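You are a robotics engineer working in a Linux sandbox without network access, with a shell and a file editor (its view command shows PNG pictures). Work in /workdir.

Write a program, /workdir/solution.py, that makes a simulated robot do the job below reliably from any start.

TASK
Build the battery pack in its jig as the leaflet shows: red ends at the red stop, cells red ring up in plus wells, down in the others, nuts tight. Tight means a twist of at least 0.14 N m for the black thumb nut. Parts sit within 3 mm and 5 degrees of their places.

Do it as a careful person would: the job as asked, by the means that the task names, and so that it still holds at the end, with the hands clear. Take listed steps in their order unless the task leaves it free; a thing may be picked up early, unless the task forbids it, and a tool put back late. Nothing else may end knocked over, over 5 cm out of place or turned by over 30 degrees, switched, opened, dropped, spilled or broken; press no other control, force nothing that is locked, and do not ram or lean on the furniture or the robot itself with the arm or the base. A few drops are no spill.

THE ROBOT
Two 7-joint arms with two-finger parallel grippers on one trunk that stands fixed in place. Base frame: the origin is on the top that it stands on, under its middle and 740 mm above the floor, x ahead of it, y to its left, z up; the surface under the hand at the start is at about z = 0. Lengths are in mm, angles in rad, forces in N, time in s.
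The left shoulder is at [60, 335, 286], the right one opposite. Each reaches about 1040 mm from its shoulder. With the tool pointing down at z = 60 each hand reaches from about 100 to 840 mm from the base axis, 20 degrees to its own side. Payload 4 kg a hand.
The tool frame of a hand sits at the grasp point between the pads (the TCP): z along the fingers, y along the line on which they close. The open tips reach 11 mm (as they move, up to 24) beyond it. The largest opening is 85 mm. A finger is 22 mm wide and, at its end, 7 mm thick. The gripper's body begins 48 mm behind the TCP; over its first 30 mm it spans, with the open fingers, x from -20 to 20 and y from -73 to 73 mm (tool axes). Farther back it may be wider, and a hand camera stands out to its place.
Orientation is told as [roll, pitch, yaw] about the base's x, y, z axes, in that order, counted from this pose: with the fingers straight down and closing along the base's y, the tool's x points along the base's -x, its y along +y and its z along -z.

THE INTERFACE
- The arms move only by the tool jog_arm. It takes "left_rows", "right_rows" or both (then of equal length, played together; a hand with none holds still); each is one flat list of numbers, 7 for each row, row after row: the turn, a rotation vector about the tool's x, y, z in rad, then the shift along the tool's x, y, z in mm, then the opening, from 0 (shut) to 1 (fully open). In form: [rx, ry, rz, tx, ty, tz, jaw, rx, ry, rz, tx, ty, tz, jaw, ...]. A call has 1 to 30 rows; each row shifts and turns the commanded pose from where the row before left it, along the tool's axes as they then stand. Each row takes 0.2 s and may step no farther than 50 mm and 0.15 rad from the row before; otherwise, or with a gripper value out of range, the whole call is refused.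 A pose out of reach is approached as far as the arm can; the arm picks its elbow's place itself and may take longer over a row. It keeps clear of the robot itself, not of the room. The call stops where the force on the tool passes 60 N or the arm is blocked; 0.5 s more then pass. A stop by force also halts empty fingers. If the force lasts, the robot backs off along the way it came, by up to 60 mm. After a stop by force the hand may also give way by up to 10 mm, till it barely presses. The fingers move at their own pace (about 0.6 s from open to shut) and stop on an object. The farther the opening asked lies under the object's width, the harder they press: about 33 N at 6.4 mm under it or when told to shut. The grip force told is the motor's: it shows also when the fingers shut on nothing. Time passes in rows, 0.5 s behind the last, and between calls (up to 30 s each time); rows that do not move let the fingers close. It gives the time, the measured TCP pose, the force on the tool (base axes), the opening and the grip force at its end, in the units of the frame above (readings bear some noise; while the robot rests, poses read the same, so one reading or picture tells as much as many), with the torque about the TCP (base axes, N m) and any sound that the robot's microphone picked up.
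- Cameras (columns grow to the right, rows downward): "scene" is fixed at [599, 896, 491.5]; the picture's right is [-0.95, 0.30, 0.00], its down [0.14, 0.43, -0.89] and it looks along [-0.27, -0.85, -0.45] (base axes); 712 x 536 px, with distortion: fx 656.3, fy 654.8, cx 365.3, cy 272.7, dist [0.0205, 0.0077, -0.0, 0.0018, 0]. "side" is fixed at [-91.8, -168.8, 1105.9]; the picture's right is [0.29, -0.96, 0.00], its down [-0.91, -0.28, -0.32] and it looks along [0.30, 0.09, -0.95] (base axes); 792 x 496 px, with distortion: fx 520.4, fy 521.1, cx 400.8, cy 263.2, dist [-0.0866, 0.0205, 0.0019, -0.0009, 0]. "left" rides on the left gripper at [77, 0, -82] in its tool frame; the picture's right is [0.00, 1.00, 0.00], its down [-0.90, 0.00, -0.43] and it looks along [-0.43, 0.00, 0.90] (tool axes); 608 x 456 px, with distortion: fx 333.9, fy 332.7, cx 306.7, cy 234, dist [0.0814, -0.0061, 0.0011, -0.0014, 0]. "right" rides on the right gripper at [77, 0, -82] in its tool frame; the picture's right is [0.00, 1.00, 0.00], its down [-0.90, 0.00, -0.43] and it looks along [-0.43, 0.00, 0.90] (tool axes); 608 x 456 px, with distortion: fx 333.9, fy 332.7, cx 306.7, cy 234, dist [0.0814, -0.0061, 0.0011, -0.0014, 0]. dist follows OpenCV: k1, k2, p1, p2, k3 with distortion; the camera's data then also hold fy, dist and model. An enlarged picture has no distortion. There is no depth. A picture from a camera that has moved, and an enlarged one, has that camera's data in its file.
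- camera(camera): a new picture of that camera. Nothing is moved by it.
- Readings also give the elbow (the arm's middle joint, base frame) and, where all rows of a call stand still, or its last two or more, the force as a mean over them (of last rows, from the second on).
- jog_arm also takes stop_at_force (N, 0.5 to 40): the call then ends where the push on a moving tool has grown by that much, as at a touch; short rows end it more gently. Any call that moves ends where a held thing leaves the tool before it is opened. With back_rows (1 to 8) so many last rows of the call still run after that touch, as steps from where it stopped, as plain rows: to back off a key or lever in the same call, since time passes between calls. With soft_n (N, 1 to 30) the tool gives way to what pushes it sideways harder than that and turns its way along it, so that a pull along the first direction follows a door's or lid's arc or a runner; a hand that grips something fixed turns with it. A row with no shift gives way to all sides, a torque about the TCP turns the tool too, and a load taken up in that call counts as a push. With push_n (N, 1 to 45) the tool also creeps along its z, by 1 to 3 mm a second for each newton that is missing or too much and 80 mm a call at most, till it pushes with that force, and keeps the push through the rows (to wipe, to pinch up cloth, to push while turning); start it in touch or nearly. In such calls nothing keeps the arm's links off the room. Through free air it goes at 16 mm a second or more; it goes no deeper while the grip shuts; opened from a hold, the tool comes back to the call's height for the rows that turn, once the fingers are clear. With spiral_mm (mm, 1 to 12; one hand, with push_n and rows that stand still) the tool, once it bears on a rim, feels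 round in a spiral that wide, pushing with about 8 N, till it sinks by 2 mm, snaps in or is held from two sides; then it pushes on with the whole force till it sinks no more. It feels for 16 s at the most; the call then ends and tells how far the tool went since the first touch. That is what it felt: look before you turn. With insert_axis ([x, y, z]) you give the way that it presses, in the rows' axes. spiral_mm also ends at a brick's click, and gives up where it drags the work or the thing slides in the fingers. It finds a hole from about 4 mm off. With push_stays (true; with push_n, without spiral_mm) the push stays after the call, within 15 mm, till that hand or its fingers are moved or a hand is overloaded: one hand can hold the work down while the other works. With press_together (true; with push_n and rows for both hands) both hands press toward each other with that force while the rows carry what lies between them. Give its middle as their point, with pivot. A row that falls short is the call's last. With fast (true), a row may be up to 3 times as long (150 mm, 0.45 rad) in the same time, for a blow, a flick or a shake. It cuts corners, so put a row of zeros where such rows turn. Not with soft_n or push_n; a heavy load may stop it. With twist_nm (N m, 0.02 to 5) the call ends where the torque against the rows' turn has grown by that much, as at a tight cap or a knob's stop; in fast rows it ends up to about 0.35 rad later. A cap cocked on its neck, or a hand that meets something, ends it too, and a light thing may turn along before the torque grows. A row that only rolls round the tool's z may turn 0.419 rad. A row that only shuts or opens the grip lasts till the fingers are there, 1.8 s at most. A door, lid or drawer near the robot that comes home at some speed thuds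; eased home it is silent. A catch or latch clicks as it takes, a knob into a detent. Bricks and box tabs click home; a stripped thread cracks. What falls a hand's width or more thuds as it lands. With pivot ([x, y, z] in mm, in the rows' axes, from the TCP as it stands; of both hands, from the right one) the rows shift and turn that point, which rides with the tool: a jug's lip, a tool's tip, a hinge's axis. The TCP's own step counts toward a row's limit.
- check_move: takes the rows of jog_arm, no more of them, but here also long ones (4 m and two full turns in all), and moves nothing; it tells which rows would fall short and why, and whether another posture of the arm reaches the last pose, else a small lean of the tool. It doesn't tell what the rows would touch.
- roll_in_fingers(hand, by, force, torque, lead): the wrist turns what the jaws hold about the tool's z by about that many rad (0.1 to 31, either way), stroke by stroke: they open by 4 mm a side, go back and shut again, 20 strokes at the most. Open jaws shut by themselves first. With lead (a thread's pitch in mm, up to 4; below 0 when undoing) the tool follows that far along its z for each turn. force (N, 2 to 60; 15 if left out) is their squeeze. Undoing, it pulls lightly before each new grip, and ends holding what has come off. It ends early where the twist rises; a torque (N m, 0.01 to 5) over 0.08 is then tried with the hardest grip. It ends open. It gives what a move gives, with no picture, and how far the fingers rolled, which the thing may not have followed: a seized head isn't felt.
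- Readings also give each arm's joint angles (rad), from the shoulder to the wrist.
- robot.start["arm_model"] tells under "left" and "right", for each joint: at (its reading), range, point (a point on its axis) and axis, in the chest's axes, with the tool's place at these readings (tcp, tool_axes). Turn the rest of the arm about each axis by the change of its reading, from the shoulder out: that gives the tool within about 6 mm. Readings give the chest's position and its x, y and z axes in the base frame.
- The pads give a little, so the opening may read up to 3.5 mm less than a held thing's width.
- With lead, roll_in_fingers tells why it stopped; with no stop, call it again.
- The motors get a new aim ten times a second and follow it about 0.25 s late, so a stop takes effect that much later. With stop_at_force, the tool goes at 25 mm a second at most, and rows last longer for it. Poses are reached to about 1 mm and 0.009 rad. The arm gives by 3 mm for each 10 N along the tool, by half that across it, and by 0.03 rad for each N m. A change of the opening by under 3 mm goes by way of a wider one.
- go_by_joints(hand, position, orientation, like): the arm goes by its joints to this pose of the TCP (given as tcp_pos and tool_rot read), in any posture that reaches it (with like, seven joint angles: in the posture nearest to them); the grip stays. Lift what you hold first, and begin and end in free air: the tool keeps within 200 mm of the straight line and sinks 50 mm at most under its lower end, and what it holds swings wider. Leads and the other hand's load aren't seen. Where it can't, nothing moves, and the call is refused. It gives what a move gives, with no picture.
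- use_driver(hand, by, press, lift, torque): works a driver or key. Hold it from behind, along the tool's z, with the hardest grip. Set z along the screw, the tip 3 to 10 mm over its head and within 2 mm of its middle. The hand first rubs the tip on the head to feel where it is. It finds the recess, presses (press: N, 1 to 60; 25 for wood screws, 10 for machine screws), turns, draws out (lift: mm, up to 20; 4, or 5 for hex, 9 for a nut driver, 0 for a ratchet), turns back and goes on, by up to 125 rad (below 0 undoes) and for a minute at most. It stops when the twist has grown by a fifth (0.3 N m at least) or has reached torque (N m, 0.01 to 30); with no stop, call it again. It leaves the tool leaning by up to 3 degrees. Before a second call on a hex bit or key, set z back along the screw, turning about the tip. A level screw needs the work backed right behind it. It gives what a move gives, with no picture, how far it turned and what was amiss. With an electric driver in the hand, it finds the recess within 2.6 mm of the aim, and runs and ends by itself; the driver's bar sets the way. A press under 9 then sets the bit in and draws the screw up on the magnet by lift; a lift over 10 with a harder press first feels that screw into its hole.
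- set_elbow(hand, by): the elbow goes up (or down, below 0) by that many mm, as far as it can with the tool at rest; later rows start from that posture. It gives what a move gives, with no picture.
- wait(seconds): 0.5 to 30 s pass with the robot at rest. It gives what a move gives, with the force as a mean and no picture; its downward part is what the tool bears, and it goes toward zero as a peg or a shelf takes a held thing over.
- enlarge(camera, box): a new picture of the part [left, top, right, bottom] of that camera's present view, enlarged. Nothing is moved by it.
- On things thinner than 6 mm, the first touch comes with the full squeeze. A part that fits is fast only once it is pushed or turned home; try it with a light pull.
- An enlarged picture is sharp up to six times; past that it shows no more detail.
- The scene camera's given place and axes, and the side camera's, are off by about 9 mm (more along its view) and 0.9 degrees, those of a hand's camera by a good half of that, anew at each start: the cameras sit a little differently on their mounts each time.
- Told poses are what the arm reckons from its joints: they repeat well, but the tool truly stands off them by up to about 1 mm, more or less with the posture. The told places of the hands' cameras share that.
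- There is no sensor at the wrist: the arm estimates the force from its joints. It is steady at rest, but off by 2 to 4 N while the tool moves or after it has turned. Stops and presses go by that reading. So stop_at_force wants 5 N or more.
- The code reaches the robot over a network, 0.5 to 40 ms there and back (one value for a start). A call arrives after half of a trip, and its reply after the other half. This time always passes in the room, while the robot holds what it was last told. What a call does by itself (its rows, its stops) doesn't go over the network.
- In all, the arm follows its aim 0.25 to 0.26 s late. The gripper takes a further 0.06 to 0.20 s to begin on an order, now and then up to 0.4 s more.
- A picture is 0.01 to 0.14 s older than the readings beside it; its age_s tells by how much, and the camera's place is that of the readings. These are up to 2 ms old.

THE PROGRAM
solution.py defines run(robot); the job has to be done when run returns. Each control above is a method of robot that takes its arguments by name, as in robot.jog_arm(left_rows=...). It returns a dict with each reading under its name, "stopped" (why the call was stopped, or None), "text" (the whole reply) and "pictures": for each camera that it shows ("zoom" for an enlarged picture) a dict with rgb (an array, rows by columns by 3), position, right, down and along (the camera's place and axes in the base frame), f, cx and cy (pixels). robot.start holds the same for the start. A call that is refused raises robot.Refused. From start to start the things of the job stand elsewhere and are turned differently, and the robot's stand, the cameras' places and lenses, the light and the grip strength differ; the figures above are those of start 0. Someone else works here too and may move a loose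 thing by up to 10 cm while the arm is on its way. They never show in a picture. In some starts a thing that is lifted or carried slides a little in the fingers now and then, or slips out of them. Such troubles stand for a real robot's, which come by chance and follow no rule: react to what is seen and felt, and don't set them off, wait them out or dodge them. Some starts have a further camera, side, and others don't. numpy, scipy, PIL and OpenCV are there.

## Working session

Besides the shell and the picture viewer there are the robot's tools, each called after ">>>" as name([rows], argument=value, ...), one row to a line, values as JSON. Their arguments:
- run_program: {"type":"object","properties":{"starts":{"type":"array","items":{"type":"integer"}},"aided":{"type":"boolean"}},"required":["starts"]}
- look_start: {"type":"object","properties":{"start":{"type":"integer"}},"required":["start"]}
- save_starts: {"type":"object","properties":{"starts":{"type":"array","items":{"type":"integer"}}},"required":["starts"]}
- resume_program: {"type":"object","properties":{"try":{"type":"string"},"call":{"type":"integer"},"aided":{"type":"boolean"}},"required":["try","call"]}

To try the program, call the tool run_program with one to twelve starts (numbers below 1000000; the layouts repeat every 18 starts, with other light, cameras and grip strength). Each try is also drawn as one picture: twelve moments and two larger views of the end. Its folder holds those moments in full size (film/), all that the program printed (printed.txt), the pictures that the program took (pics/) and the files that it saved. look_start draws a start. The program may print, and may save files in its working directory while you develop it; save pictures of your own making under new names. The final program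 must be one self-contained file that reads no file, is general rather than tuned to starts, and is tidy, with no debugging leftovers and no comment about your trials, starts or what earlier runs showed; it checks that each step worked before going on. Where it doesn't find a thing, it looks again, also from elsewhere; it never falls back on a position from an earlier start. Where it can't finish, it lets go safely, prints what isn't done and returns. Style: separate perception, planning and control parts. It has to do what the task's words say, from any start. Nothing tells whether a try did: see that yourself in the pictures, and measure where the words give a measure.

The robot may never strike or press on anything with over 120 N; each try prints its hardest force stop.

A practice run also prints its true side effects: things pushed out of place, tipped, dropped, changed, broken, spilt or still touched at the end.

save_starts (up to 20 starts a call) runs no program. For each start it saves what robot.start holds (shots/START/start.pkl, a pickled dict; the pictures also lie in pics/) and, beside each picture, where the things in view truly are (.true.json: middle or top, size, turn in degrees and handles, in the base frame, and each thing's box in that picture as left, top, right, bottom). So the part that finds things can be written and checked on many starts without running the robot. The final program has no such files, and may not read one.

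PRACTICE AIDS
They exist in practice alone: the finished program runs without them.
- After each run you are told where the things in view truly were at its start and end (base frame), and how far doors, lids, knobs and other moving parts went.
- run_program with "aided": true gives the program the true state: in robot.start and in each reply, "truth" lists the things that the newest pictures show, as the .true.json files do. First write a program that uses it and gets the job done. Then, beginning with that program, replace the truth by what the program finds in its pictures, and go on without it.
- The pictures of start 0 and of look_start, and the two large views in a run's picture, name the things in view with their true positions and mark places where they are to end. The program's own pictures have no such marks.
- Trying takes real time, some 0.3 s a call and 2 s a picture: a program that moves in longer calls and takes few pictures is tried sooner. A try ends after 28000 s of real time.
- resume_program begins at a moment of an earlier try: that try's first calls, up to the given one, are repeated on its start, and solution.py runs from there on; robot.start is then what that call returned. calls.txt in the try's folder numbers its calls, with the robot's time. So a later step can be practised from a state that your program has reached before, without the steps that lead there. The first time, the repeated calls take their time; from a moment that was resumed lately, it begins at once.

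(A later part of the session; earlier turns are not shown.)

```bash
cd /workdir && cat src/68_handler.py src/70_job.py src/60_control.py
```

```text
class Handler:
    """Picks parts up, passes them on and puts them in."""

    def __init__(self, crew, scout):
        self.crew, self.scout, self.world, self.plan = crew, scout, crew.world, crew.plan

    def pick(self, pick):
        thing, arm = pick.thing, pick.reach.arm
        arm.set_opening(FULL_OPENING)
        self.crew.travel(arm, pick.reach.postures)
        first = self.scout.check_target(arm, thing)
        tool, reach = self.renewed(pick)
        if not reach and self.plan.scenery().distance(
                carry(above(tool, NEAR, pick.slanted), hand_probes(round(arm.opening))[0])).min() < 4:
            raise Setback(f"the {thing.kind.name} has to be taken in another way")
        arm.move(above(tool, NEAR, pick.slanted))
        self.scout.check_again(arm, thing, first)
        _, reach = self.renewed(pick)
        if not reach:
            raise Setback(f"the {thing.kind.name} has to be taken in another way")
        arm.set_opening(reach.opening)
        arm.move(above(reach.tool, 24, pick.slanted))
        arm.jog(reach.tool, 4, stop_at_force=10)
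        miss = inv(reach.tool) @ arm.pose
        if norm(miss[:3, 3]) > 4:
            raise Setback(f"the fingers met something on the way to the {thing.kind.name}")
        self.grip(arm, thing, Grip(pick.twin @ pick.grip.pose @ shift(miss[:3, 3] * [1, 0, 1]), pick.grip.width))
        arm.move(above(arm.pose, 25, pick.slanted), 6, stop_at_force=25)
        arm.move(reach.near)
        arm.move(reach.hover)
        self.scout.check_grip(arm)

    def renewed(self, pick):
        """The tool's pose for a pick with its thing where it now is, and the reach to it if there is room."""
        thing, old = pick.thing, pick.reach
        twins = [turn(Z, angle) for angle in np.arange(180) * PI / 90] if thing.kind.round else thing.kind.twins
        pick.twin = min(twins, key=lambda twin: norm(between(old.tool, thing.pose @ twin @ pick.grip.pose)[3:]))
        tool = thing.pose @ pick.twin @ pick.grip.pose
        change = between(old.tool, tool)
        if norm(change[:3]) > 20 or norm(change[3:]) > 0.4:
            raise Setback(f"the {thing.kind.name} lies otherwise than it seemed")
        return tool, self.plan.grasp(old.arm, pick, moved(old.hover, change))

    def grip(self, arm, thing, grip):
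        """Shuts the fingers on a thing."""
        opening = arm.opening
        arm.set_opening(0)
        if not arm.fits(grip):
            arm.set_opening(opening)
            raise Setback(f"the fingers did not shut on the {thing.kind.name}")
        arm.held, arm.grip, thing.state = thing, grip, "held"

    def let_go(self, arm, opening):
        thing, arm.held = arm.held, None
        thing.pose, thing.state = arm.part_pose, "loose"
        arm.set_opening(opening)
        return thing

    def hand_over(self, handover):
        giver, reach = handover.give.arm, handover.take
        taker, thing = reach.arm, giver.held
        self.crew.travel(giver, handover.give.postures[0])
        taker.set_opening(FULL_OPENING)
        self.crew.travel(taker, reach.postures, True)
        before = giver.grip.pose
        self.scout.check_grip(giver)
        slide = between(before, giver.grip.pose)
        if norm(slide[:3]) > 5 or norm(slide[3:]) > 0.15:
            raise Setback(f"the {thing.kind.name} has slid in the fingers")
        tool = self.scout.sight_handover(giver, taker) @ handover.grip.pose
        try:
            taker.move(tool @ shift(-38 * Z))
            taker.set_opening(reach.opening)
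            taker.move(tool, 4, stop_at_force=10)
            self.grip(taker, thing, handover.grip)
        except Setback:
            taker.jog(reach.hover, 10)
            raise
        giver.held = None
        try:
            giver.set_opening(handover.give.opening)
        finally:
            giver.jog(giver.pose @ shift(-70 * Z), 15)
        giver.set_opening(FULL_OPENING)

    def set_down(self, reach):
        arm = reach.arm
        self.crew.travel(arm, reach.postures)
        self.scout.check_around(arm, reach.tool[:3, 3])
        if self.plan.clearance(arm, reach.postures, reach.opening, self.plan.scenery(), arm.load(), -8.0).min() < 0:
            raise Setback("the spot on the table is taken")
        arm.move(reach.near)
        arm.move(shift(0, 0, 12) @ reach.tool)
        arm.jog(shift(0, 0, -4) @ reach.tool, 1.5, stop_at_force=7)
        thing = self.let_go(arm, reach.opening)
        flat = self.world.laid_flat(thing, thing.pose)
        thing.pose = thing.kind.unspun(thing.pose if flat is None else flat)
        self.back_off(reach)
        self.scout.check_around(arm, thing.middle)

    def back_off(self, reach):
        arm = reach.arm
        arm.jog(above(arm.pose, 24), 8)
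        for way in (reach.near, reach.hover):
            if way[2, 3] > arm.pose[2, 3]:
                arm.jog(pose(arm.pose[:3, :3], way[:3, 3]))
        arm.set_opening(FULL_OPENING)

    def post_observer(self, reach, slot):
        """Brings the other hand's camera to where it sees the slot from the side; None if there is no such place."""
        arm = reach.arm
        observer, low = self.plan.other(arm), shift(0, 0, slot.entry + 6) @ reach.tool
        skin = slot.kind.skin[::max(1, len(slot.kind.skin) // 40)]
        targets = carry(low @ inv(arm.grip.pose), skin)
        hands = [solid for tool in (low, reach.tool) for solid in placed(tool, hand_solids(arm.opening + 8))]
        extra = arm.solids() + hands + arm.chain.solids(reach.postures[0], arm.opening)[-3:]
        found = self.plan.viewpoint([observer], targets, (300, 360, 430), 1.0, across=[reach.tool[:3, 0]],
                                    extra=extra, need=0.3)
        if found:
            observer.set_opening(FULL_OPENING)
            self.crew.travel(observer, found[1], True)
        return found and observer

    def seated_tool(self, arm, slot):
        """The tool's pose at which the held part sits in its slot."""
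        seat, part = self.world.seat(slot), arm.part_pose
        if slot.kind.round:
            return pose(swing(part[:3, 2], seat[:3, 2]) @ part[:3, :3], seat[:3, 3]) @ arm.grip.pose
        return min((seat @ twin for twin in slot.kind.twins), key=lambda s: norm(between(part, s)[3:])) @ arm.grip.pose

    def align(self, reach, observer, slot):
        """Brings a held part square over its slot, just short of touching."""
        arm = reach.arm
        for look in range(4):
            self.scout.sight_slot(arm, observer, slot)
            tool = self.seated_tool(arm, slot)
            if norm(between(reach.tool, tool)[:3]) > 12 or norm(between(reach.tool, tool)[3:]) > 0.2:
                raise Setback(f"the {slot.kind.name} has slid in the fingers")
            misses = carry(tool, arm.load()) - carry(arm.pose, arm.load())
            if look and np.abs(misses[:, :2]).max() < 0.45:
                return
            arm.move(shift(0, 0, slot.entry + 4) @ tool, 12, stop_at_force=10)
            if look and np.abs(misses[:, :2]).max() < 1.0:
                return

    def lower(self, arm, slot, feel):
        """Sinks an aligned part till it bears; tells whether that is in its seat."""
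        seated = self.seated_tool(arm, slot)[2, 3] + THREAD_LENGTH * (slot.kind is NUT)
        slack = 2.2 if slot.kind is NUT else 3.8 if slot.kind.size > 100 else 2.8
        arm.jog(shift(0, 0, seated - 7 - arm.pose[2, 3]) @ arm.pose, 1.5, stop_at_force=8)
        if feel and arm.pose[2, 3] > seated + slack:
            arm.feel_down(3)
            if arm.pose[2, 3] > seated + slack:
                arm.jog(shift(0, 0, seated - 7 - arm.pose[2, 3]) @ arm.pose, 1.5, stop_at_force=8)
        return arm.pose[2, 3] < seated + slack

    def insert(self, reach, slot):
        """Puts the held part into its slot, and sees that it sits there."""
        arm, thing = reach.arm, reach.arm.held
        self.crew.travel(arm, reach.postures)
        observer = self.post_observer(reach, slot)
        before = arm.grip.pose
        self.scout.check_grip(arm)
        if norm(between(before, arm.grip.pose)[:3]) > 6 or norm(between(before, arm.grip.pose)[3:]) > 0.12:
            raise Setback(f"the {slot.kind.name} has slid in the fingers")
        arm.move(reach.near)
        try:
            for attempt in range(3):
                self.align(reach, observer, slot)
                if self.lower(arm, slot, attempt > 0):
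                    break
                arm.move(shift(0, 0, slot.entry + 8) @ self.seated_tool(arm, slot), 8)
            else:
                raise Setback(f"the {slot.kind.name} did not go into its place")
        except Slipped:
            pass
        self.let_go(arm, arm.opening if slot.kind is NUT and arm.fits(arm.grip) else reach.opening)
        slot.thing, thing.pose = thing, self.world.seat(slot)
        if slot.kind is NUT and arm.fits(arm.grip):
            thing.pose = shift(0, 0, THREAD_LENGTH - THREAD_PITCH * arm.roll(15.0, 0.06)[0] / (2 * PI)) @ thing.pose
            arm.set_opening(reach.opening)
        self.back_off(reach)
        self.check_seat([arm] + [observer] * bool(observer), slot)

    def check_seat(self, arms, slot):
        """Notes a part as seated if it is seen so; else it counts as lost, after a second look from elsewhere."""
        thing = slot.thing
        for second_look in (False, True):
            if second_look:
                sights = [unit(thing.middle - carry(arms[0].pose, CAMERA[:3, 3]))]
                found = self.plan.viewpoint(arms[:1], thing.skin[thing.skin[:, 2] > thing.skin[:, 2].max() - 3],
                                            (190, 240, 300), 0.5, sights, without=[thing])
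                if found:
                    self.crew.travel(*found)
            offset = self.scout.sight_seat(arms, slot)
            if offset is not None and slot.holds(offset):
                thing.state = "seated"
                return
        slot.thing = None
        if offset is None:
            self.world.things.remove(thing)
            self.world.lost_at = thing.middle
        else:
            thing.state, thing.pose = "loose", self.world.seat(slot) @ offset
        raise Setback(f"the {slot.kind.name} does not sit in its place")

    def tighten(self, slot):
        """Turns a started nut till it is tight; tells how far it turned."""
        nut = slot.thing
        grip = min((g for g in NUT.grips if lean_of(g.pose) < 0.01), key=lambda g: g.cost)
        reaches = [reach for arm in self.crew.arms if (reach := self.plan.put(arm, grip, slot, [nut]))]
        if not reaches:
            raise Setback("no hand reaches the nut")
        reach = min(reaches, key=lambda r: np.abs(r.postures[-1] - r.arm.joints).sum())
        arm = reach.arm
        arm.set_opening(FULL_OPENING)
        self.crew.travel(arm, reach.postures)
        self.check_seat([arm], slot)
        self.crew.travel(arm, reach.postures)
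        arm.move(reach.near)
        tool = pose(reach.tool[:3, :3], self.scout.sight_nut(arm, nut) + grip.pose[:3, 3])
        arm.set_opening(grip.width + 10)
        arm.move(shift(0, 0, 14) @ tool)
        arm.jog(tool, 3, stop_at_force=10)
        if arm.pose[2, 3] > tool[2, 3] + 3:
            raise Setback("the fingers met something on the way to the nut")
        turned, tight = 0.0, False
        while not tight and turned < 45:
            rolled, tight = arm.roll(30.0, NUT_TORQUE)
            turned += max(rolled, 5.0 * (not tight))
        nut.pose = self.world.seat(slot)
        arm.set_opening(grip.width + 10)
        self.back_off(reach)
        self.check_seat([arm], slot)
        if not tight:
            nut.state, slot.thing = "loose", None
            raise Setback("the nut turns without getting tight")
        return turned
# =============================================================================
# The job
# =============================================================================

class Job:
    PATIENCE = 14                    # setbacks in one step

    def __init__(self, robot):
        self.refused = robot.Refused
        self.crew = Crew(robot)
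        self.world, self.plan = self.crew.world, self.crew.plan
        self.scout = Scout(self.crew)
        self.handler = Handler(self.crew, self.scout)
        self.slots, self.tight, self.purpose = leaflet_steps(), [], "slot"

    def undone(self):
        return ([slot.name for slot in self.slots if not (slot.thing and slot.thing.state == "seated")]
                + [f"tightening {slot.name}" for slot in self.slots if slot.kind is NUT and slot not in self.tight])

    def run(self):
        self.scout.survey()
        if self.world.missing([JIG]):
            print("The jig was not found.")
            return
        fewest, setbacks, moves = len(self.undone()), 0, 0
        while self.undone() and setbacks < self.PATIENCE and moves < 4 * self.PATIENCE:
            self.plan.whim = 0.5 * max(0, setbacks - 1) + 0.2 * max(0, moves - 14)
            moves += 1
            try:
                self.advance()
            except (Setback, self.refused) as setback:
                print(f"{self.undone()[0]}: {setback}")
                setbacks += 1
                self.recover(setbacks)
            if len(self.undone()) < fewest:
                fewest, setbacks, moves, self.plan.tried = len(self.undone()), 0, 0, []

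    def advance(self):
        """Makes the next move toward the first step that is not done."""
        slot = next((slot for slot in self.slots if not (slot.thing and slot.thing.state == "seated")), None)
        holder = next((arm for arm in self.crew.arms if arm.held), None)
        if holder:
            self.deliver(holder, slot)
        elif slot:
            self.fetch(slot)
        else:
            self.tighten_next()

    def fetch(self, slot):
        if self.world.missing() and (self.world.lost_at is not None or slot.kind is CASE or not self.world.loose(slot.kind)):
            self.scout.find(PARTS if self.world.lost_at is not None or slot.kind is CASE else [slot.kind])
        things, in_the_way = self.world.loose(slot.kind), self.plan.in_the_way(slot)
        if not things:
            self.world.phantoms.clear()
            raise Setback(f"no {slot.kind.name} is to be seen")
        if in_the_way and in_the_way[0].kind is not slot.kind or len(in_the_way) > 1:
            things, pick = in_the_way[:1], self.plan.pick_to_set_down(in_the_way[0])
            self.purpose = "aside"
        else:
            things = in_the_way or things
            pick, self.purpose = self.plan.supply(things, slot), "slot"
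        for neighbour in [] if pick else self.plan.neighbours(things):
            pick, self.purpose = self.plan.pick_to_set_down(neighbour), "aside"
            if pick:
                break
        if not pick:
            self.scout.look_at(things[0])
            raise Setback(f"no hand can take the {things[0].kind.name}")
        self.plan.tried.append(pick.reach)
        self.handler.pick(pick)

    def deliver(self, arm, slot):
        kind = arm.held.kind
        if self.purpose == "slot" and slot and slot.kind is kind:
            if reach := self.plan.put(arm, arm.grip, slot):
                self.plan.tried.append(reach)
                return self.handler.insert(reach, slot)
            if kind not in (LINK, NUT) and (handover := self.plan.handover(arm, arm.grip, slot)):
                self.plan.tried += [handover.give, handover.take]
                return self.handler.hand_over(handover)
        if reach := self.plan.set_down(arm, kind, arm.grip):
            self.plan.tried.append(reach)
            return self.handler.set_down(reach)
        raise Setback(f"there is nowhere to put the {kind.name}")

    def tighten_next(self):
        """The board rocks on the links, so a nut that has turned may have changed the other one's hold."""
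        nuts = [slot for slot in self.slots if slot.kind is NUT]
        slot = next(slot for slot in reversed(nuts) if slot not in self.tight)
        turned = self.handler.tighten(slot)
        self.tight = self.tight * (turned < 0.6) + [slot]

    def recover(self, setbacks):
        """Takes stock after a setback, and gets the hands clear."""
        for arm in self.crew.arms:
            if arm.held and not arm.fits(arm.grip):
                self.world.things.remove(arm.held)
                self.world.lost_at, arm.held = arm.pose[:3, 3] * [1, 1, 0], None
        self.tight = [slot for slot in self.tight if slot.thing]
        if setbacks % 4 == 0:
            self.purpose = "aside"
        try:
            for arm in self.crew.arms:
                self.crew.rise(arm)
            if setbacks % 3 == 0:
                self.crew.go_home()
        except (Setback, self.refused):
            self.recover(1) if any(arm.held and not arm.fits(arm.grip) for arm in self.crew.arms) else None

    def finish(self):
        """Puts down what is still held, and takes the hands clear."""
        self.plan.whim = 0.0
        for _ in range(3):
            try:
                for arm in self.crew.arms:
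                    if arm.held and (reach := self.plan.set_down(arm, arm.held.kind, arm.grip)):
                        self.handler.set_down(reach)
                self.crew.go_home()
                return
            except (Setback, self.refused):
                self.recover(1)


def run(robot):
    job = Job(robot)
    try:
        job.run()
    finally:
        job.finish()
        undone = job.undone()
        print("Not done: " + "; ".join(undone) if undone else "The pack is built and both nuts are tight.")
# =============================================================================
# Control: the arms and their cameras
# =============================================================================

class Setback(Exception):
    """A step did not work out, and may be tried again after a new look."""


class Slipped(Setback):
    """What a hand held has left it."""


class Arm:
    def __init__(self, robot, side):
        self.robot, self.side = robot, side
        start = robot.start
        chest = pose(np.transpose(start["chest axes"]), start["chest position"])
        self.chain = Chain(start["arm_model"][side], chest)
        self.tones, self.mount = [], np.eye(4)
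        self.held, self.grip, self.moves = None, None, 0
        self.read(start)
        self.jaw, self.home, self.settled = min(1.0, self.opening / FULL_OPENING), self.joints, True

    def read(self, reply):
        def value(name):
            return np.array(reply[f"{self.side}_{name}"], float)

        self.pose = pose(Rotation.from_euler("xyz", value("tool_rot")).as_matrix() @ DOWN, value("tcp_pos"))
        self.joints, self.force, self.opening = value("joint angles"), value("force"), float(value("gripper_width"))
        self.stopped = reply.get("stopped")
        self.short = any("out of reach" in key for key in reply)
        self.reply = reply

    def after(self, reply):
        self.read(reply)
        self.moves, self.settled = self.moves + 1, False
        if self.held and not self.fits(self.grip):
            raise Slipped(f"the {self.held.kind.name} slipped from the {self.side} hand")
        return reply

    def load(self):
        """Points on the held thing, in the tool frame."""
        return carry(inv(self.grip.pose), self.held.kind.skin) if self.held else None

    def solids(self):
        return placed(self.pose, hand_solids(self.opening)) + self.chain.solids(self.joints, 0)[-3:]

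    def cargo(self):
        return placed(self.part_pose, self.held.kind.solids) if self.held else []

    def ground(self):
        """Points over which the room is surely free: under the arm, and round its shoulder."""
        elbow, wrist, tool = self.chain.forward(self.joints)
        rings = ((self.chain.shoulder, 125), (self.chain.shoulder * [1, 0, 1] - 200 * X, 100), (elbow, 70),
                 (wrist, 90), (tool[:3, 3], 125))
        return np.array([middle + radius * ray_of(k * PI / 6) for middle, radius in rings for k in range(12)])

    def parked(self):
        return self.chain.solids(self.home, FULL_OPENING)

    def fits(self, grip):
        """Whether the shut fingers stand as far apart as that grip wants."""
        return -6.0 < self.opening - grip.width < 3.5

    @property
    def at_home(self):
        return np.abs(self.joints - self.home).max() < 0.1

    @property
    def part_pose(self):
        return self.pose @ inv(self.grip.pose)

    @property
    def likely_part_pose(self):
        """Where the held part would be if the pads lay flat on it."""
        return self.pose @ inv(self.held.kind.squared(self.grip))

    # ---- moving ----

    def rows(self, rows, **options):
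        flat = [float(number) for row in rows for number in (*row, self.jaw)]
        return self.after(self.robot.jog_arm(**{f"{self.side}_rows": flat}, **options))

    def jog(self, goal, step=35.0, **options):
        """Goes straight to a pose; tells whether it got there without a stop."""
        change = between(self.pose, goal)
        count = max(1, math.ceil(max(norm(change[:3]) / step, norm(change[3:]) / 0.12)))
        hops = [inv(a) @ b for a, b in itertools.pairwise(moved(self.pose, change * k / count) for k in range(count + 1))]
        for first in range(0, count, 30):
            self.rows([np.r_[vector_of(hop), hop[:3, 3]] for hop in hops[first:first + 30]], **options)
            if self.stopped or self.short:
                return False
        return True

    def move(self, goal, step=35.0, **options):
        if not self.jog(goal, step, **options):
            raise Setback(f"the {self.side} arm " + (f"was {self.stopped}" if self.stopped else "fell short"))

    def set_opening(self, opening):
        jaw = float(np.clip(opening / FULL_OPENING, 0, 1))
        if abs(jaw - self.jaw) > 0.005:
            self.jaw = jaw
            self.rows([np.zeros(6)])

    def swing_to(self, joints, depth=0):
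        """Goes to a posture along the straight line in joint angles, in hops that keep close to their chords."""
        tools = self.chain.forward(np.linspace(self.joints, joints, 9))[2]
        places = tools[:, :3, 3]
        bulge = np.linalg.norm(places - np.linspace(places[0], places[-1], 9), axis=1).max()
        sag = min(places[0, 2], places[-1, 2]) - places[:, 2].min()
        if (bulge < 150 and sag < 35) or depth > 2:
            try:
                self.after(self.robot.go_by_joints(
                    hand=self.side, position=places[-1].tolist(), like=np.asarray(joints).tolist(),
                    orientation=Rotation.from_matrix(tools[-1, :3, :3] @ DOWN).as_euler("xyz").tolist()))
                return not self.stopped
            except self.robot.Refused:
                if depth > 2:
                    return all(self.jog(tool) for tool in tools[2::2])
        return self.swing_to((self.joints + joints) / 2, depth + 1) and self.swing_to(joints, depth + 1)

    def feel_down(self, radius):
        """Feels round for the way down."""
        self.rows([np.zeros(6)] * 2, push_n=10, spiral_mm=radius, insert_axis=(-self.pose[2, :3]).tolist())

    def roll(self, by, torque):
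        """Turns a nut in the fingers; tells how far, and whether the twist rose to the torque."""
        reply = self.after(self.robot.roll_in_fingers(hand=self.side, by=by, force=15, torque=torque,
                                                      lead=math.copysign(THREAD_PITCH, by)))
        self.jaw = self.opening / FULL_OPENING
        return abs(float(reply.get("fingers rolled", 0))), "torque" in (self.stopped or "")

    def settle(self):
        if not self.settled:
            self.after(self.robot.wait(seconds=0.5))
            self.settled = True

    # ---- looking ----

    def picture(self, box=None):
        """A view of the whole field of the hand's camera, or of a part of it."""
        self.settle()
        edges = [int(edge) for edge in ((0, 0, *CAMERA_SIZE) if box is None else box)]
        shot = self.robot.enlarge(camera=self.side, box=edges)["pictures"]["zoom"]
        if box is None and len(self.tones) < 9 and (tone := table_tone(shot["rgb"])) is not None:
            self.tones.append(tone)
        view = View(shot, np.median(self.tones or [TABLE_RGB], axis=0), self.mount, (self.side, self.moves))
        self.pose = view.told @ inv(CAMERA)
        return view

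    def close_up(self, points, rim=8.0):
        """An enlarged view around points, or None where they are out of sight."""
        local = carry(inv(self.pose @ CAMERA @ self.mount), points)
        depths = np.maximum(local[:, 2:], 30)
        pixels = local[:, :2] / depths * CAMERA_FOCAL + CAMERA_SIZE / 2
        low = np.maximum((pixels - rim * CAMERA_FOCAL / depths).min(0) - 6, 0)
        high = np.minimum((pixels + rim * CAMERA_FOCAL / depths).max(0) + 6, CAMERA_SIZE)
        if (high - low).min() < 20:
            return None
        half = CAMERA_SIZE / 2 * max(0.17, ((high - low) / CAMERA_SIZE).max())
        middle = np.clip((low + high) / 2, half, CAMERA_SIZE - half)
        return self.picture(np.r_[middle - half, middle + half])
```

```bash
cd /workdir && sed -n 1,290p src/50_planning.py
```

```text
# =============================================================================
# Planning: postures, clearance, routes, viewpoints and ways to handle a part
# =============================================================================

CLUTTER_TOP = 125.0          # no part reaches this high, wherever it may have been moved to
MAX_LEAN = 0.86              # of the tool from the vertical, near the table
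NEAR = 55.0                  # the last stretch to a part, along which the hand goes straight
BODY_MARGIN = 8.0            # the robot stops by itself about this far from its own body


def lean_of(tools):
    return arc(-tools[..., 2, 2])


def above(tools, heights, slanted=False):
    """Poses over tool poses, such that the way down passes between the pads: upright, or along the fingers."""
    upright = unit(Z - tools[..., 2, 1:2] * tools[..., :3, 1])
    along = tools[..., :3, 2] / np.minimum(tools[..., 2, 2:3], -0.5)
    result = tools.copy()
    result[..., :3, 3] += np.where(np.asarray(slanted)[..., None], along, upright) * np.asarray(heights)[..., None]
    return result


class Chain:
    """An arm's kinematics. At zero readings it points up, its joints turning about z and y by turns."""
    SWIVELS = np.array([0.0, 0.35, -0.35, 0.75, -0.75, 1.15, -1.15])

    def __init__(self, model, chest):
        self.low, self.high = np.array(model["range"], float).T
        points, axes = carry(chest, model["point"]), unit(model["axis"]) @ chest[:3, :3].T
        tool = chest @ pose(Rotation.from_matrix(np.transpose(model["tool_axes"])).as_matrix(), model["tcp"])
        for j in reversed(range(7)):
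            back = shift(points[j]) @ turn(axes[j], -model["at"][j]) @ shift(-points[j])
            points[j + 1:], axes[j + 1:] = carry(back, points[j + 1:]), axes[j + 1:] @ back[:3, :3].T
            tool = back @ tool
        self.signs = np.sign(axes.sum(1))
        self.points, self.tool = np.vstack([points, tool[:3, 3]]), tool[:3, :3]
        self.shoulder = np.r_[points[0, :2], points[1, 2]]

    def forward(self, joints):
        """Elbows, wrists and tool poses for joint angles (last axis)."""
        angles = np.asarray(joints) * self.signs
        rotation, places = np.eye(3), [self.points[0]]
        for j, link in enumerate(np.diff(self.points, axis=0)):
            rotation = rotation @ spins(2 - j % 2, angles[..., j])
            places.append(places[-1] + rotation @ link)
        tools = np.zeros(angles.shape[:-1] + (4, 4))
        tools[..., :3, :3], tools[..., :3, 3], tools[..., 3, 3] = rotation @ self.tool, places[7], 1
        return places[3], places[5], tools

    def solve(self, tools):
        """Joint angles of several postures for each tool pose, and how strained each is (inf: impossible)."""
        upper, fore = np.diff(self.points[[1, 3, 5], 2])
        out, back = self.points[2, 1] - self.points[0, 1], self.points[5, 1] - self.points[2, 1]
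        wrists = tools[:, :3, 3] - tools[:, :3, 2] * (self.points[7, 2] - self.points[5, 2]) - self.shoulder
        level, rise = np.hypot(wrists[:, :1], wrists[:, 1:2]), wrists[:, 2:]
        swivel = np.broadcast_to(self.SWIVELS, (len(tools), len(self.SWIVELS)))
        aside = 0.0
        for _ in range(3):
            squares = level ** 2 + rise ** 2 - upper ** 2 - fore ** 2 - back ** 2 - out ** 2 - 2 * out * aside
            elbow = arc(squares / (2 * upper * fore) + 0 * swivel)
            aside = fore * np.sin(elbow) * np.sin(swivel) + back * np.cos(swivel)
        ahead = fore * np.sin(elbow) * np.cos(swivel) - back * np.sin(swivel)
        skew = np.arcsin(np.clip((aside + out) / level, -1, 1))
        first = wrap(np.arctan2(wrists[:, 1:2], wrists[:, :1]) - skew)
        second = np.arctan2(level * np.cos(skew), rise) - np.arctan2(ahead, upper + fore * np.cos(elbow))
        forearm = spins(2, first) @ spins(1, second) @ spins(2, swivel) @ spins(1, elbow)
        rest = np.swapaxes(forearm, -1, -2) @ tools[:, None, :3, :3] @ self.tool.T
        joints = self.signs * np.stack([first, second, swivel, elbow, np.arctan2(rest[..., 1, 2], rest[..., 0, 2]),
                                        arc(rest[..., 2, 2]),
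                                        np.arctan2(rest[..., 2, 1], -rest[..., 2, 0])], -1)
        joints = np.concatenate([joints, wrap(joints * [1, 1, 1, 1, 1, -1, 1] + [0, 0, 0, 0, PI, 0, PI])], 1)
        slack = np.minimum(joints - self.low, self.high - joints) - [0.2, 0.1, 0.2, 0.04, 0.2, 0.05, 0.2]
        slack[..., 3] = np.minimum(slack[..., 3], joints[..., 3] - 0.25)
        strain = (np.abs(joints) @ [0.1, 0, 0.7, 0, 0.25, 0, 0.03] + 2 * np.maximum(0.3 - slack, 0).sum(-1)
                  + 4 * np.maximum(0.4 - np.abs(joints[..., 5]), 0))
        possible = (slack > 0).all(-1) & np.tile(np.abs(skew) < 1.2, 2)
        return joints, np.where(possible, strain, np.inf)

    def solids(self, joints, opening):
        elbow, wrist, tool = self.forward(joints)
        links = [(self.shoulder, elbow, 55), (elbow, wrist, 50), (wrist, carry(tool, -195 * Z), 46)]
        return placed(tool, hand_solids(opening)) + [rod(a - 40 * unit(b - a), b + 5 * unit(b - a), radius, WHITE)
                                                     for a, b, radius in links]

    def column(self):
        x, y, z = self.shoulder
        return [peg(x, y, (0, z + 50), 48, WHITE), box((x - 64, x), (y - 24, y + 24), (0, 110), WHITE)]


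@dataclass
class Reach:
    """How an arm comes to a tool pose: by joints to a hover, then along straight lines by way of near."""
    arm: "Arm"
    tool: np.ndarray
    near: np.ndarray
    hover: np.ndarray
    postures: np.ndarray             # from the tool pose up to the hover
    opening: float
    cost: float = 0.0


@dataclass
class Pick:
    thing: "Thing"
    twin: np.ndarray
    grip: Grip
    slanted: bool
    posture: int
    reach: Reach = None


@dataclass
class Handover:
    """Where the giver holds a part out, and how the taker comes to its grip."""
    give: Reach
    take: Reach
    grip: Grip


class Planner:
    def __init__(self, world, arms):
        self.world, self.arms = world, arms
        self.whim, self.random, self.tried = 0.0, np.random.default_rng(0), []

    def cheapest(self, costs, attempt, patience):
        """Tries the candidates in order of their least cost, and returns the best result.
        After setbacks a whim shuffles the order, so that another way is tried."""
        costs = costs + self.whim * self.random.random(len(costs))
        best = None
        for index in np.argsort(costs)[:patience]:
            if not costs[index] < (best[0] - 0.15 if best else np.inf):
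                break
            found = attempt(index)
            if found and (not best or costs[index] + found[0] < best[0]):
                best = costs[index] + found[0], found[1]

    def other(self, arm):
        return next(a for a in self.arms if a is not arm)

    def fixtures(self):
        return CAMERA_MAST + [solid for arm in self.arms for solid in arm.chain.column()]

    def scenery(self, without=(), extra=()):
        body = [Solid(s.pose, np.add(s.half, BODY_MARGIN), s.round, s.colour) for s in self.fixtures()]
        return Shape([s for s in self.world.solids(without) if not s.mark] + body + list(extra))

    # ---- clearance ----

    def clearance(self, arm, joints, opening, scenery, load=None, floor=0.0):
        """For each posture, the room to spare around the arm, its hand and the points of its load."""
        probes, wants = hand_probes(round(opening))
        if load is not None:
            probes, wants = np.vstack([probes, load]), np.r_[wants, np.zeros(len(load))]
        wants = np.r_[wants, np.full(17, 62.0)]
        result = []
        for elbow, wrist, tool in zip(*arm.chain.forward(np.reshape(joints, (-1, 7)))):
            hand = carry(tool, probes)
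            limbs = np.vstack([np.linspace(arm.chain.shoulder, elbow, 10)[4:], np.linspace(elbow, wrist, 8)[1:],
                               np.linspace(wrist, carry(tool, -190 * Z), 5)[1:]])
            points = np.vstack([hand, limbs])
            gaps = np.r_[scenery.distance(hand, 45.0), scenery.distance(limbs, 100.0)]
            gaps = np.minimum(gaps, np.minimum(points[:, 2] - floor, self.world.inside(points)))
            result.append((gaps - wants).min())
        return np.array(result)

    def postures(self, arm, tools, hovers):
        """The cost of each posture for going from hovers to tool poses; hovers that lie too far
        out are drawn in, and poses that have been tried in this step cost more."""
        (low, low_strain), (high, high_strain) = arm.chain.solve(tools), arm.chain.solve(hovers)
        hovers = hovers.copy()
        for _ in range(3):
            far = np.isfinite(low_strain).any(1) & np.isinf(low_strain + high_strain).all(1)
            if far.any():
                hovers[far, :3, 3] += 40 * unit((arm.chain.shoulder - hovers[far, :3, 3]) * [1, 1, 0])
                high[far], high_strain[far] = arm.chain.solve(hovers[far])
        costs = (low_strain + high_strain) / 2 + 0.06 * np.abs(high - arm.joints).sum(-1)
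        for old in (reach.tool for reach in self.tried if reach.arm is arm):
            costs[(np.linalg.norm(tools[:, :3, 3] - old[:3, 3], axis=1) < 12)
                  & ((tools[:, :3, :3] * old[:3, :3]).sum((1, 2)) > 1 + 2 * math.cos(0.2))] += 0.8
        return hovers, low, np.where(np.abs(high - low).max(-1) < 1.1, costs, np.inf)

    def reach(self, arm, tool, near, hover, posture, opening):
        """The way through these poses in one of the arm's postures, or None where it can't be followed."""
        poses = [moved(tool, between(tool, near) * share) for share in (0.02, 0.17, 0.4, 0.7)]
        poses += [moved(near, between(near, hover) * share) for share in (0, 0.33, 0.67, 1)]
        joints, strain = arm.chain.solve(np.array(poses))
        return Reach(arm, tool, near, hover, joints[:, posture], opening) if strain[:, posture].max() < np.inf else None

    def room(self, reach, scenery):
        """The room along a reach, or None where the hand would bump."""
        if self.clearance(reach.arm, reach.postures[0], reach.opening, scenery)[0] < 0.1:
            return None
        rooms = self.clearance(reach.arm, reach.postures[1:], reach.opening, scenery)
        return rooms.min() if rooms.min() > 1.0 and rooms[-1] > 6 else None

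    def lifts(self, reach, kind, grip, scenery):
        """Whether a held part has room on the upper part of a reach."""
        points = np.vstack([carry(tool @ inv(grip.pose), kind.skin)
                            for tool in reach.arm.chain.forward(reach.postures[5:])[2]])
        return scenery.distance(points).min() > 1.0

    def crowds(self, arm, postures):
        """Whether the other arm stands too near to these postures."""
        return self.clearance(arm, postures, FULL_OPENING, Shape(self.other(arm).solids()), arm.load(), -99.0).min() < 35

    # ---- routes ----

    def home(self, arm):
        """A folded posture, high and as far to the arm's own side as the room allows."""
        side = np.sign(arm.chain.shoulder[1])
        bearings = side * np.radians(np.arange(80, -41, -10))
        tools = np.array([shift(arm.chain.shoulder * [1, 1, 0] + 330 * ray_of(b) + 400 * Z)
                          @ turn(Z, b + PI) @ pose(DOWN) for b in bearings])
        joints = arm.chain.solve(tools)[0][:, 0]
        rooms = self.clearance(arm, joints, FULL_OPENING, self.scenery())
        return joints[np.argmax(np.minimum(rooms, 25))]

    def route(self, arm, goal, thorough=False):
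        """Postures to pass on the way to goal, or None."""
        scenery = self.scenery(extra=self.other(arm).solids() + self.other(arm).cargo())
        start, load, floor = arm.joints, arm.load(), self.world.floor
        ends = [min(8.0, room - 1.5) for room in self.clearance(arm, [start, goal], arm.opening, scenery, load, floor)]

        def clear(a, b):
            places = arm.chain.forward(np.linspace(a, b, 8))[2]
            travel = sum(norm(between(p, q) * np.repeat((1, 150), 3)) for p, q in itertools.pairwise(places))
            shares = np.linspace(0, 1, int(travel / 30) + 3)
            for share in shares[np.argsort(np.abs(shares - 0.5))]:
                wanted = min([8.0] + [room for end, room in zip((start, goal), ends) for tip, gone in ((a, share), (b, 1 - share))
                                      if tip is end and gone * travel < 120 - 6 * min(room, 0)])
                if self.clearance(arm, a + share * (b - a), arm.opening, scenery, load, floor)[0] < wanted:
                    return False
            return True

        def raised(joints, height):
            tool = arm.chain.forward(joints)[2]
            inward = unit((arm.chain.shoulder - tool[:3, 3]) * [1, 1, 0])
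            for pull in (0, 60, 140):
                options, strain = arm.chain.solve((shift(height * Z + pull * inward) @ tool)[None])
                change = np.where(np.isfinite(strain[0]), np.abs(options[0] - joints).max(1), np.inf)
                if change.min() < 1.3:
                    return options[0, change.argmin()]
            return joints

        middles = [[], [(start + goal) / 2]] + [[np.r_[share * start[0] + (1 - share) * goal[0], arm.home[1:6],
                                                       (start[6] + goal[6]) / 2]] for share in (0.5, 1, 0)]
        for middle, height in itertools.product(middles, (0, 50, 130, 240)):
            vias = [raised(via, height) for via in middle if height or len(middle) == 1]
            for ways in ([vias], [vias, [raised(start, height)] + vias + [raised(goal, height)]])[height > 0]:
                if all(clear(a, b) for a, b in itertools.pairwise([start] + ways + [goal])):
                    return ways + [goal]
        return self.explore(arm, goal, clear) if thorough else None

    def explore(self, arm, goal, clear):
        """A route through random postures, grown from both of its ends."""
        trees = [[(arm.joints, [arm.joints])], [(goal, [goal])]]
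        for attempt in range(500):
            growing, waiting = trees[attempt % 2], trees[1 - attempt % 2]
            blend = self.random.dirichlet((1, 1, 1)) @ [arm.joints, goal, np.r_[goal[0], arm.home[1:]]]
            aim = np.clip(blend + self.random.normal(size=7) * [0.6, 0.35, 0.3, 0.5, 0.5, 0.5, 0.4],
                          arm.chain.low + 0.25, arm.chain.high - 0.25)
            node, path = min(growing, key=lambda entry: norm(entry[0] - aim))
            step = node + (aim - node) * min(1.0, 0.8 / norm(aim - node))
            if step[3] > 0.3 and clear(node, step):
                growing.append((step, path + [step]))
                node, rest = min(waiting, key=lambda entry: norm(entry[0] - step))
                if clear(step, node):
                    ways = (path + [step] + rest[::-1])[::1 - 2 * (attempt % 2)]
                    for k in reversed(range(1, len(ways) - 1)):
                        if clear(ways[k - 1], ways[k + 1]):
                            del ways[k]
                    return ways[1:]
        return None

    # ---- looking ----

    def lookout(self, spots, least):
        """An arm and its joint angles for a picture from high up of at least so many spots, or None."""
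        options = []
        for arm in self.arms:
            side = np.sign(arm.chain.shoulder[1])
            tools = []
            for bearing, radius, yaw, pitch in itertools.product(
                    side * np.radians(np.arange(-90, 136, 15)), (280, 410, 540), (PI, PI / 2, -PI / 2), (0, 0.45, 0.85)):
                rotation = (turn(Z, bearing + yaw) @ turn(Y, pitch))[:3, :3] @ DOWN
                eye = arm.chain.shoulder * [1, 1, 0] + radius * ray_of(bearing) + 470 * Z
                tools.append(pose(rotation, eye - rotation @ CAMERA[:3, 3]))
            joints, strain = arm.chain.solve(np.array(tools))
```

```bash
cd /workdir && sed -n 291,560p src/50_planning.py
```

```text
            effort = 0.1 * strain + 0.05 * np.abs(joints - arm.joints).sum(-1)
            options += [(arm, tool, angles[cost.argmin()], cost.min())
                        for tool, angles, cost in zip(tools, joints, effort) if cost.min() < np.inf]
        counts = np.array([in_sight(tool @ CAMERA, spots).sum() for _, tool, _, _ in options])
        sceneries = {arm: self.scenery(extra=self.other(arm).parked()) for arm in self.arms}
        screens = [s for t in self.world.things if t.kind in TALL for s in placed(t.pose, t.kind.solids)]

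        def attempt(index):
            arm, tool, joints, _ = options[index]
            if self.clearance(arm, joints, FULL_OPENING, sceneries[arm], None, 285.0)[0] < 12:
                return None
            screen = Shape(screens + self.fixtures() + arm.chain.solids(joints, FULL_OPENING)
                           + self.other(arm).solids())
            count = in_sight(tool @ CAMERA, spots, screen).sum()
            return count >= least and (math.log(counts[index] / count), (arm, joints))

        costs = np.array([option[3] for option in options]) - np.log(np.maximum(counts, 1))
        return self.cheapest(np.where(counts >= least, costs, np.inf), attempt, 400)

    def viewpoint(self, arms, targets, ranges, slant=0.3, unlike=(), across=(), extra=(), without=(), need=0.7):
        """An arm and its joint angles for a good look at targets: from about slant off the
        vertical, from another side than the lines of sight in unlike, and square to the lines in across."""
        focus = targets.mean(0)
        sight = unit(Z - 0.33 * X)
        tools, costs = [], []
        for yaw, pitch, (rank, distance) in itertools.product(
                np.arange(12) * PI / 6, (0.3, 0, -0.3, -0.6, -0.85, 0.65, 0.95, 1.25), enumerate(ranges)):
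            rotation = (turn(Z, yaw) @ turn(Y, pitch))[:3, :3] @ DOWN
            way = rotation @ sight
            tools.append(pose(rotation, focus - way * distance - rotation @ CAMERA[:3, 3]))
            costs.append(0.5 * rank + 2 * abs(arc(-way[2]) - slant) + sum(5 * (way @ line) ** 2 for line in across)
                         + sum(5 * max(0, 0.75 - arc(way @ old)) for old in unlike))
        tools = np.array(tools)
        solved = [arm.chain.solve(tools) for arm in arms]
        totals = np.array([np.array(costs)[:, None] + 0.5 * strain + 0.12 * np.abs(joints - arm.joints).sum(-1)
                           for arm, (joints, strain) in zip(arms, solved)])
        sceneries = [self.scenery(extra=list(extra) or self.other(arm).parked()) for arm in arms]
        screen = self.scenery(without, extra)

        def attempt(index):
            a, t = divmod(index, len(tools))
            arm, joints = arms[a], solved[a][0][t, totals[a, t].argmin()]
            eye = carry(tools[t], CAMERA[:3, 3])
            seen = (screen.cast(eye, unit(targets - eye))[0] > np.linalg.norm(targets - eye, axis=1) - 8).mean()
            if seen < need or self.clearance(arm, joints, FULL_OPENING, sceneries[a], None, self.world.floor) < 10:
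                return None
            ways = self.route(arm, joints) if extra else [joints]
            return ways and (2 * (1 - seen) + 0.2 * (len(ways) - 1), (arm, joints))

        return self.cheapest(totals.min(2).ravel(), attempt, 250)

    # ---- handling ----

    def put(self, arm, grip, slot, without=()):
        """How an arm with that grip brings a part upright to its slot, or None."""
        kind, seat = slot.kind, self.world.seat(slot)
        tools = seat @ np.array(kind.twins) @ grip.pose
        if lean_of(tools[0]) > (0.12 if kind is NUT else 0.62):
            return None
        rise = CLUTTER_TOP + 20 - carry(seat, kind.skin)[:, 2].min()
        hovers, low, costs = self.postures(arm, tools, shift(0, 0, max(rise, slot.entry + 30)) @ tools)
        costs += 1.5 * np.abs(tools[:, :3, 1] @ seat[:3, 0])[:, None]
        if kind is NUT:
            costs += 0.4 * np.abs(low[..., 6])
        scenery = self.scenery(without, self.other(arm).parked())

        def attempt(t):
            reach = self.reach(arm, tools[t], shift(0, 0, slot.entry + 22) @ tools[t], hovers[t], costs[t].argmin(),
                               grip.width + 8)
            room = reach and self.room(reach, scenery)
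            twinned = Grip(kind.twins[t] @ grip.pose, grip.width)
            return room and self.lifts(reach, kind, twinned, scenery) and (0.05 * max(0, 8 - room), reach)

        return self.cheapest(costs.min(1), attempt, 12)

    def handover(self, giver, grip, slot, without=()):
        """How the other arm takes a part over in a grip that suits its slot, or None."""
        kind, seat, taker = slot.kind, self.world.seat(slot), self.other(giver)
        giving = Shape(placed(grip.pose, hand_solids(grip.width + 14)))
        options = []
        for wanted in (g for g in kind.grips if lean_of(seat @ g.pose) < 0.01):
            probes, wants = hand_probes(round(wanted.width + 20))
            for twin in kind.twins[::3] if kind.round else kind.twins:
                taking = twin @ wanted.pose
                if all((giving.distance(carry(taking @ shift(-back * Z), probes)) - wants).min() > 3
                       for back in (0, 20, 45)):
                    options.append((wanted.cost + abs(taking[:3, 1] @ grip.pose[:3, 1]), taking, wanted))
        options.sort(key=lambda option: option[0])
        options = [o for o in options[:4] if self.put(taker, Grip(o[1], o[2].width), slot, without)]
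        if not options:
            return None

        toward = np.sign(giver.chain.shoulder[1]) * PI / 2
        turns = [turn(Z, toward + swerve) @ turn(Y, PI / 2 + dip) @ turn(Z, roll) for swerve, dip, roll in
                 itertools.product((0, -0.5, 0.5), (0, 0.5, 0.9, 1.3), np.arange(8) * PI / 4)]
        places = [np.array(p, float) for p in itertools.product((260, 340, 420, 500), (0, -110, 110), (215, 280, 350))]
        places = sorted(places, key=lambda p: p[2] / 150 + abs(p[1]) / 300
                        + 0.02 * max(0, 130 - norm((p - seat[:3, 3])[:2])))
        scenery = self.scenery(without)
        for place in places:
            takes = np.array([shift(place) @ t for t in turns for _ in options])
            gives = takes @ np.array([inv(taking) @ grip.pose for _ in turns for _, taking, _ in options])
            hovers, _, costs = self.postures(taker, takes, takes @ shift(-70 * Z))
            aways, _, strain = self.postures(giver, gives, gives @ shift(-70 * Z))
            totals = costs.min(1) + strain.min(1) + np.tile([o[0] for o in options], len(turns))

            def attempt(t):
                _, taking, wanted = options[t % len(options)]
                take = self.reach(taker, takes[t], takes[t] @ shift(-40 * Z), hovers[t], costs[t].argmin(),
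                                  wanted.width + 20)
                give = self.reach(giver, gives[t], gives[t] @ shift(-40 * Z), aways[t], strain[t].argmin(),
                                  grip.width + 16)
                if not (take and give):
                    return None
                limbs = giver.chain.solids(give.postures[0], grip.width)[-3:]
                return all(self.clearance(reach.arm, reach.postures[::7], FULL_OPENING, shape, None, CLUTTER_TOP).min() > 15
                           for reach, shape in ((give, scenery), (take, scenery), (take, Shape(limbs)))
                           ) and (0, Handover(give, take, Grip(taking, wanted.width)))

            found = self.cheapest(np.where(totals < 5, totals, np.inf), attempt, 15)
            if found:
                return found
        return None

    def best_rest(self, kind, grip):
        """The most nearly upright rest that a part in that grip can be set down in: its rank, which
        side is up, and by how much the part must lean so that the tool does not."""
        ups = [Z] + [twin[:3, :3] @ up for up in kind.ups[1:] for twin in kind.twins]
        for up in sorted(ups, key=lambda u: (-round(u[2]), u @ grip.pose[:3, 2])):
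            excess = arc(-up @ grip.pose[:3, 2]) - MAX_LEAN
            if excess < (0.3 if kind in (LINK, NUT) else 0):
                return 1 - round(up[2]), up, max(excess, 0)
        return 3, None, None

    def set_down(self, arm, kind, grip, without=()):
        """How an arm puts a part on a free spot of the table, where both arms can reach it if may be."""
        _, up, excess = self.best_rest(kind, grip)
        if up is None:
            return None
        lying = kind.resting(up)
        along = (lying @ grip.pose)[:3, 2]
        lying = turn(unit(np.cross(along, -Z)), excess) @ lying
        bodies = np.vstack([carry(lying, kind.skin), carry(lying @ grip.pose, hand_probes(round(grip.width))[0])])
        lying = shift(0, 0, 0.3 - bodies[:, 2].min()) @ lying

        scenery = self.scenery(without, self.other(arm).parked())
        spots, jig = self.world.table_points(70.0), self.world.of(JIG)[0].middle
        spots = spots[(self.world.inside(spots) > 150) & (np.linalg.norm(spots - jig, axis=1) < 600)]
        half = kind.size / 2 - 15 if kind.size > 100 else 0
        yaws = np.arange(12) * PI / 6
        rooms = np.array([np.min([scenery.distance(spots + step * half * ray_of(yaw) + 5 * Z, 90.0) + wanted
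                                  for step, wanted in ((-1, 22), (-0.5, 12), (0, 0), (0.5, 12), (1, 22))], 0)
                          for yaw in yaws[:6]] * 2).T
        spans = np.array([np.linalg.norm((spots - a.chain.shoulder)[:, :2], axis=1) for a in self.arms])
        awkward = np.minimum(np.maximum(np.abs(spans - 480) - 160, 0) / 30, 2).sum(0)
        costs = (awkward + np.linalg.norm(spots - jig, axis=1) / 500)[:, None] + np.maximum(70 - rooms, 0) / 10
        costs[(rooms < 36) | (np.abs(spans - 480).min(0) > 200)[:, None]] = np.inf
        chosen = [np.unravel_index(i, costs.shape) for i in np.argsort(costs, None)[:1500]]
        tools = np.array([shift(spots[s]) @ turn(Z, yaws[y]) @ lying @ grip.pose for s, y in chosen])
        hovers, _, strain = self.postures(arm, tools, shift(0, 0, CLUTTER_TOP + 15) @ tools)

        def attempt(t):
            reach = self.reach(arm, tools[t], shift(0, 0, NEAR) @ tools[t], hovers[t], strain[t].argmin(), grip.width + 14)
            return (reach and self.clearance(arm, reach.postures, reach.opening, scenery, None, -4.0).min() > 2
                    and self.lifts(reach, kind, grip, scenery) and (0, reach))

        return self.cheapest(np.array([costs[c] for c in chosen]) + strain.min(1), attempt, 60)

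    def grasp(self, arm, pick, hover, sceneries=None):
        """How an arm reaches a pick's grip, with the widest opening that has room, or None."""
        thing, grip = pick.thing, pick.grip
        with_it, without_it = sceneries or (self.scenery(), self.scenery([thing]))
        tool = thing.pose @ pick.twin @ grip.pose
        reach = self.reach(arm, tool, above(tool, NEAR, pick.slanted), hover, pick.posture, grip.width)
        if not reach or self.clearance(arm, reach.postures[0], grip.width, without_it)[0] < 0.1:
            return None
        for extra, spare in ((0.0, 22), (0.5, 14), (1.2, 9)):
            reach.opening = grip.width + spare
            if room := self.room(reach, with_it):
                reach.cost = extra + 0.3 * max(0, min(6, spare / 2 - 1) - room)
                return reach if self.lifts(reach, thing.kind, Grip(inv(thing.pose) @ tool, 0), without_it) else None
        return None

    def pick(self, thing, price, leads_on):
        """The best way to pick a thing up. Price tells a grip's extra cost (None: of no use),
        and leads_on whether an arm can do what comes next with that grip."""
        kind = thing.kind
        prices = {grip: price(grip) for grip in kind.grips}
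        pairs = [(twin, grip) for twin in kind.twins for grip in kind.grips if prices[grip] is not None]
        tools = thing.pose @ np.array([twin @ grip.pose for twin, grip in pairs]).reshape(-1, 4, 4)
        tips = np.array([[x, y * (g.width / 2 + 12), tip_reach(g.width), 1] for _, g in pairs
                         for x in (-11, 11) for y in (-1, 1)]).reshape(-1, 4, 4)
        lowest = np.einsum("nj,nkj->nk", tools[:, 2], tips).min(1)
        keep = np.nonzero((lean_of(tools) < MAX_LEAN + 0.05) & (lowest > -1) & (np.abs(tools[:, 2, 1]) < 0.6))[0]
        if not len(keep):
            return None
        leaning = keep[(lean_of(tools[keep]) > 0.4) & (kind.size < 50)]
        keep, slanted = np.r_[keep, leaning], np.arange(len(keep) + len(leaning)) >= len(keep)
        tools, pairs = tools[keep], [pairs[i] for i in keep]
        heights = np.maximum(CLUTTER_TOP + 15 - np.clip(thing.skin[:, 2].min(), 0, lowest[keep]), NEAR + 30)
        solved = [self.postures(arm, tools, above(tools, heights, slanted)) for arm in self.arms]
        plain = np.array([grip.cost + prices[grip] for _, grip in pairs]) + 2 * np.abs(tools[:, 2, 1]) + 0.7 * slanted
        totals = np.array([costs.min(1) + plain for _, _, costs in solved])
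        sceneries = [(self.scenery(extra=self.other(arm).parked()), self.scenery([thing])) for arm in self.arms]
        verdicts = {}

        def attempt(index):
            a, t = divmod(index, len(tools))
            arm, (hovers, _, costs), (twin, grip) = self.arms[a], solved[a], pairs[t]
            if not verdicts.get((a, grip), True):
                return None
            pick = Pick(thing, twin, grip, slanted[t], costs[t].argmin())
            reach = pick.reach = self.grasp(arm, pick, hovers[t], sceneries[a])
            if reach and (a, grip) not in verdicts:
                verdicts[a, grip] = bool(leads_on(arm, grip))
            if reach and verdicts[a, grip]:
                extra, reach.cost = reach.cost, reach.cost + totals[a, t]
                return extra, pick
            return None

        return self.cheapest(totals.ravel(), attempt, 400)

    # ---- choosing ----

    def pick_to_put(self, thing, slot):
        def price(grip):
            lean = lean_of(self.world.seat(slot) @ grip.pose)
            return 3 * lean if lean < 0.62 else None

        return self.pick(thing, price, lambda arm, grip: self.put(arm, grip, slot, [thing]))

    def pick_to_hand_over(self, thing, slot):
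        return self.pick(thing, lambda grip: 0, lambda arm, grip: self.handover(arm, grip, slot, [thing]))

    def pick_to_set_down(self, thing, _slot=None):
        def price(grip):
            rank, up, excess = self.best_rest(thing.kind, grip)
            return None if up is None else 4 * rank + 3 * excess

        return self.pick(thing, price, lambda arm, grip: self.set_down(arm, thing.kind, grip, [thing]))

    def supply(self, things, slot):
        """The best pick toward filling a slot: straight to it, by way of the other hand, or by way of the table."""
        ways = [self.pick_to_put] + [self.pick_to_hand_over] * (slot.kind not in (LINK, NUT)) + [self.pick_to_set_down]
        for way in ways:
            picks = [pick for thing in things if (pick := way(thing, slot))]
            if picks:
                return min(picks, key=lambda pick: pick.reach.cost)
        return None

    def in_the_way(self, slot):
        """Loose parts that lie where the pack is built, or that it would shut in."""
        pack = Thing(Kind("pack", [PACK], OTHER), self.world.of(JIG)[0].pose)
        gaps = {thing: pack.kind.shape.distance(carry(inv(pack.pose), thing.skin), 120.0).min()
                for thing in self.world.loose()}
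        found = [thing for thing, gap in gaps.items() if gap < 25]
        if slot.kind is CASE and not found:
            near = [t for t, gap in gaps.items() if gap < 100 and t.kind is not CASE]
            self.world.things.append(pack)
            found = [t for t in near if not self.pick(t, lambda grip: 0 if grip.cost < 1.3 else None, lambda *_: True)]
            self.world.things.remove(pack)
        return sorted(found, key=lambda thing: (thing.kind is slot.kind, -thing.middle[2]))

    def neighbours(self, things):
        """Loose parts that may keep a hand from things, the nearest first."""
        gaps = {other: min(other.kind.shape.distance(carry(inv(other.pose), t.skin), 100.0).min() for t in things
                           if t is not other) for other in self.world.loose() if [other] != things}
        return sorted((other for other, gap in gaps.items() if gap < 90), key=gaps.get)
```

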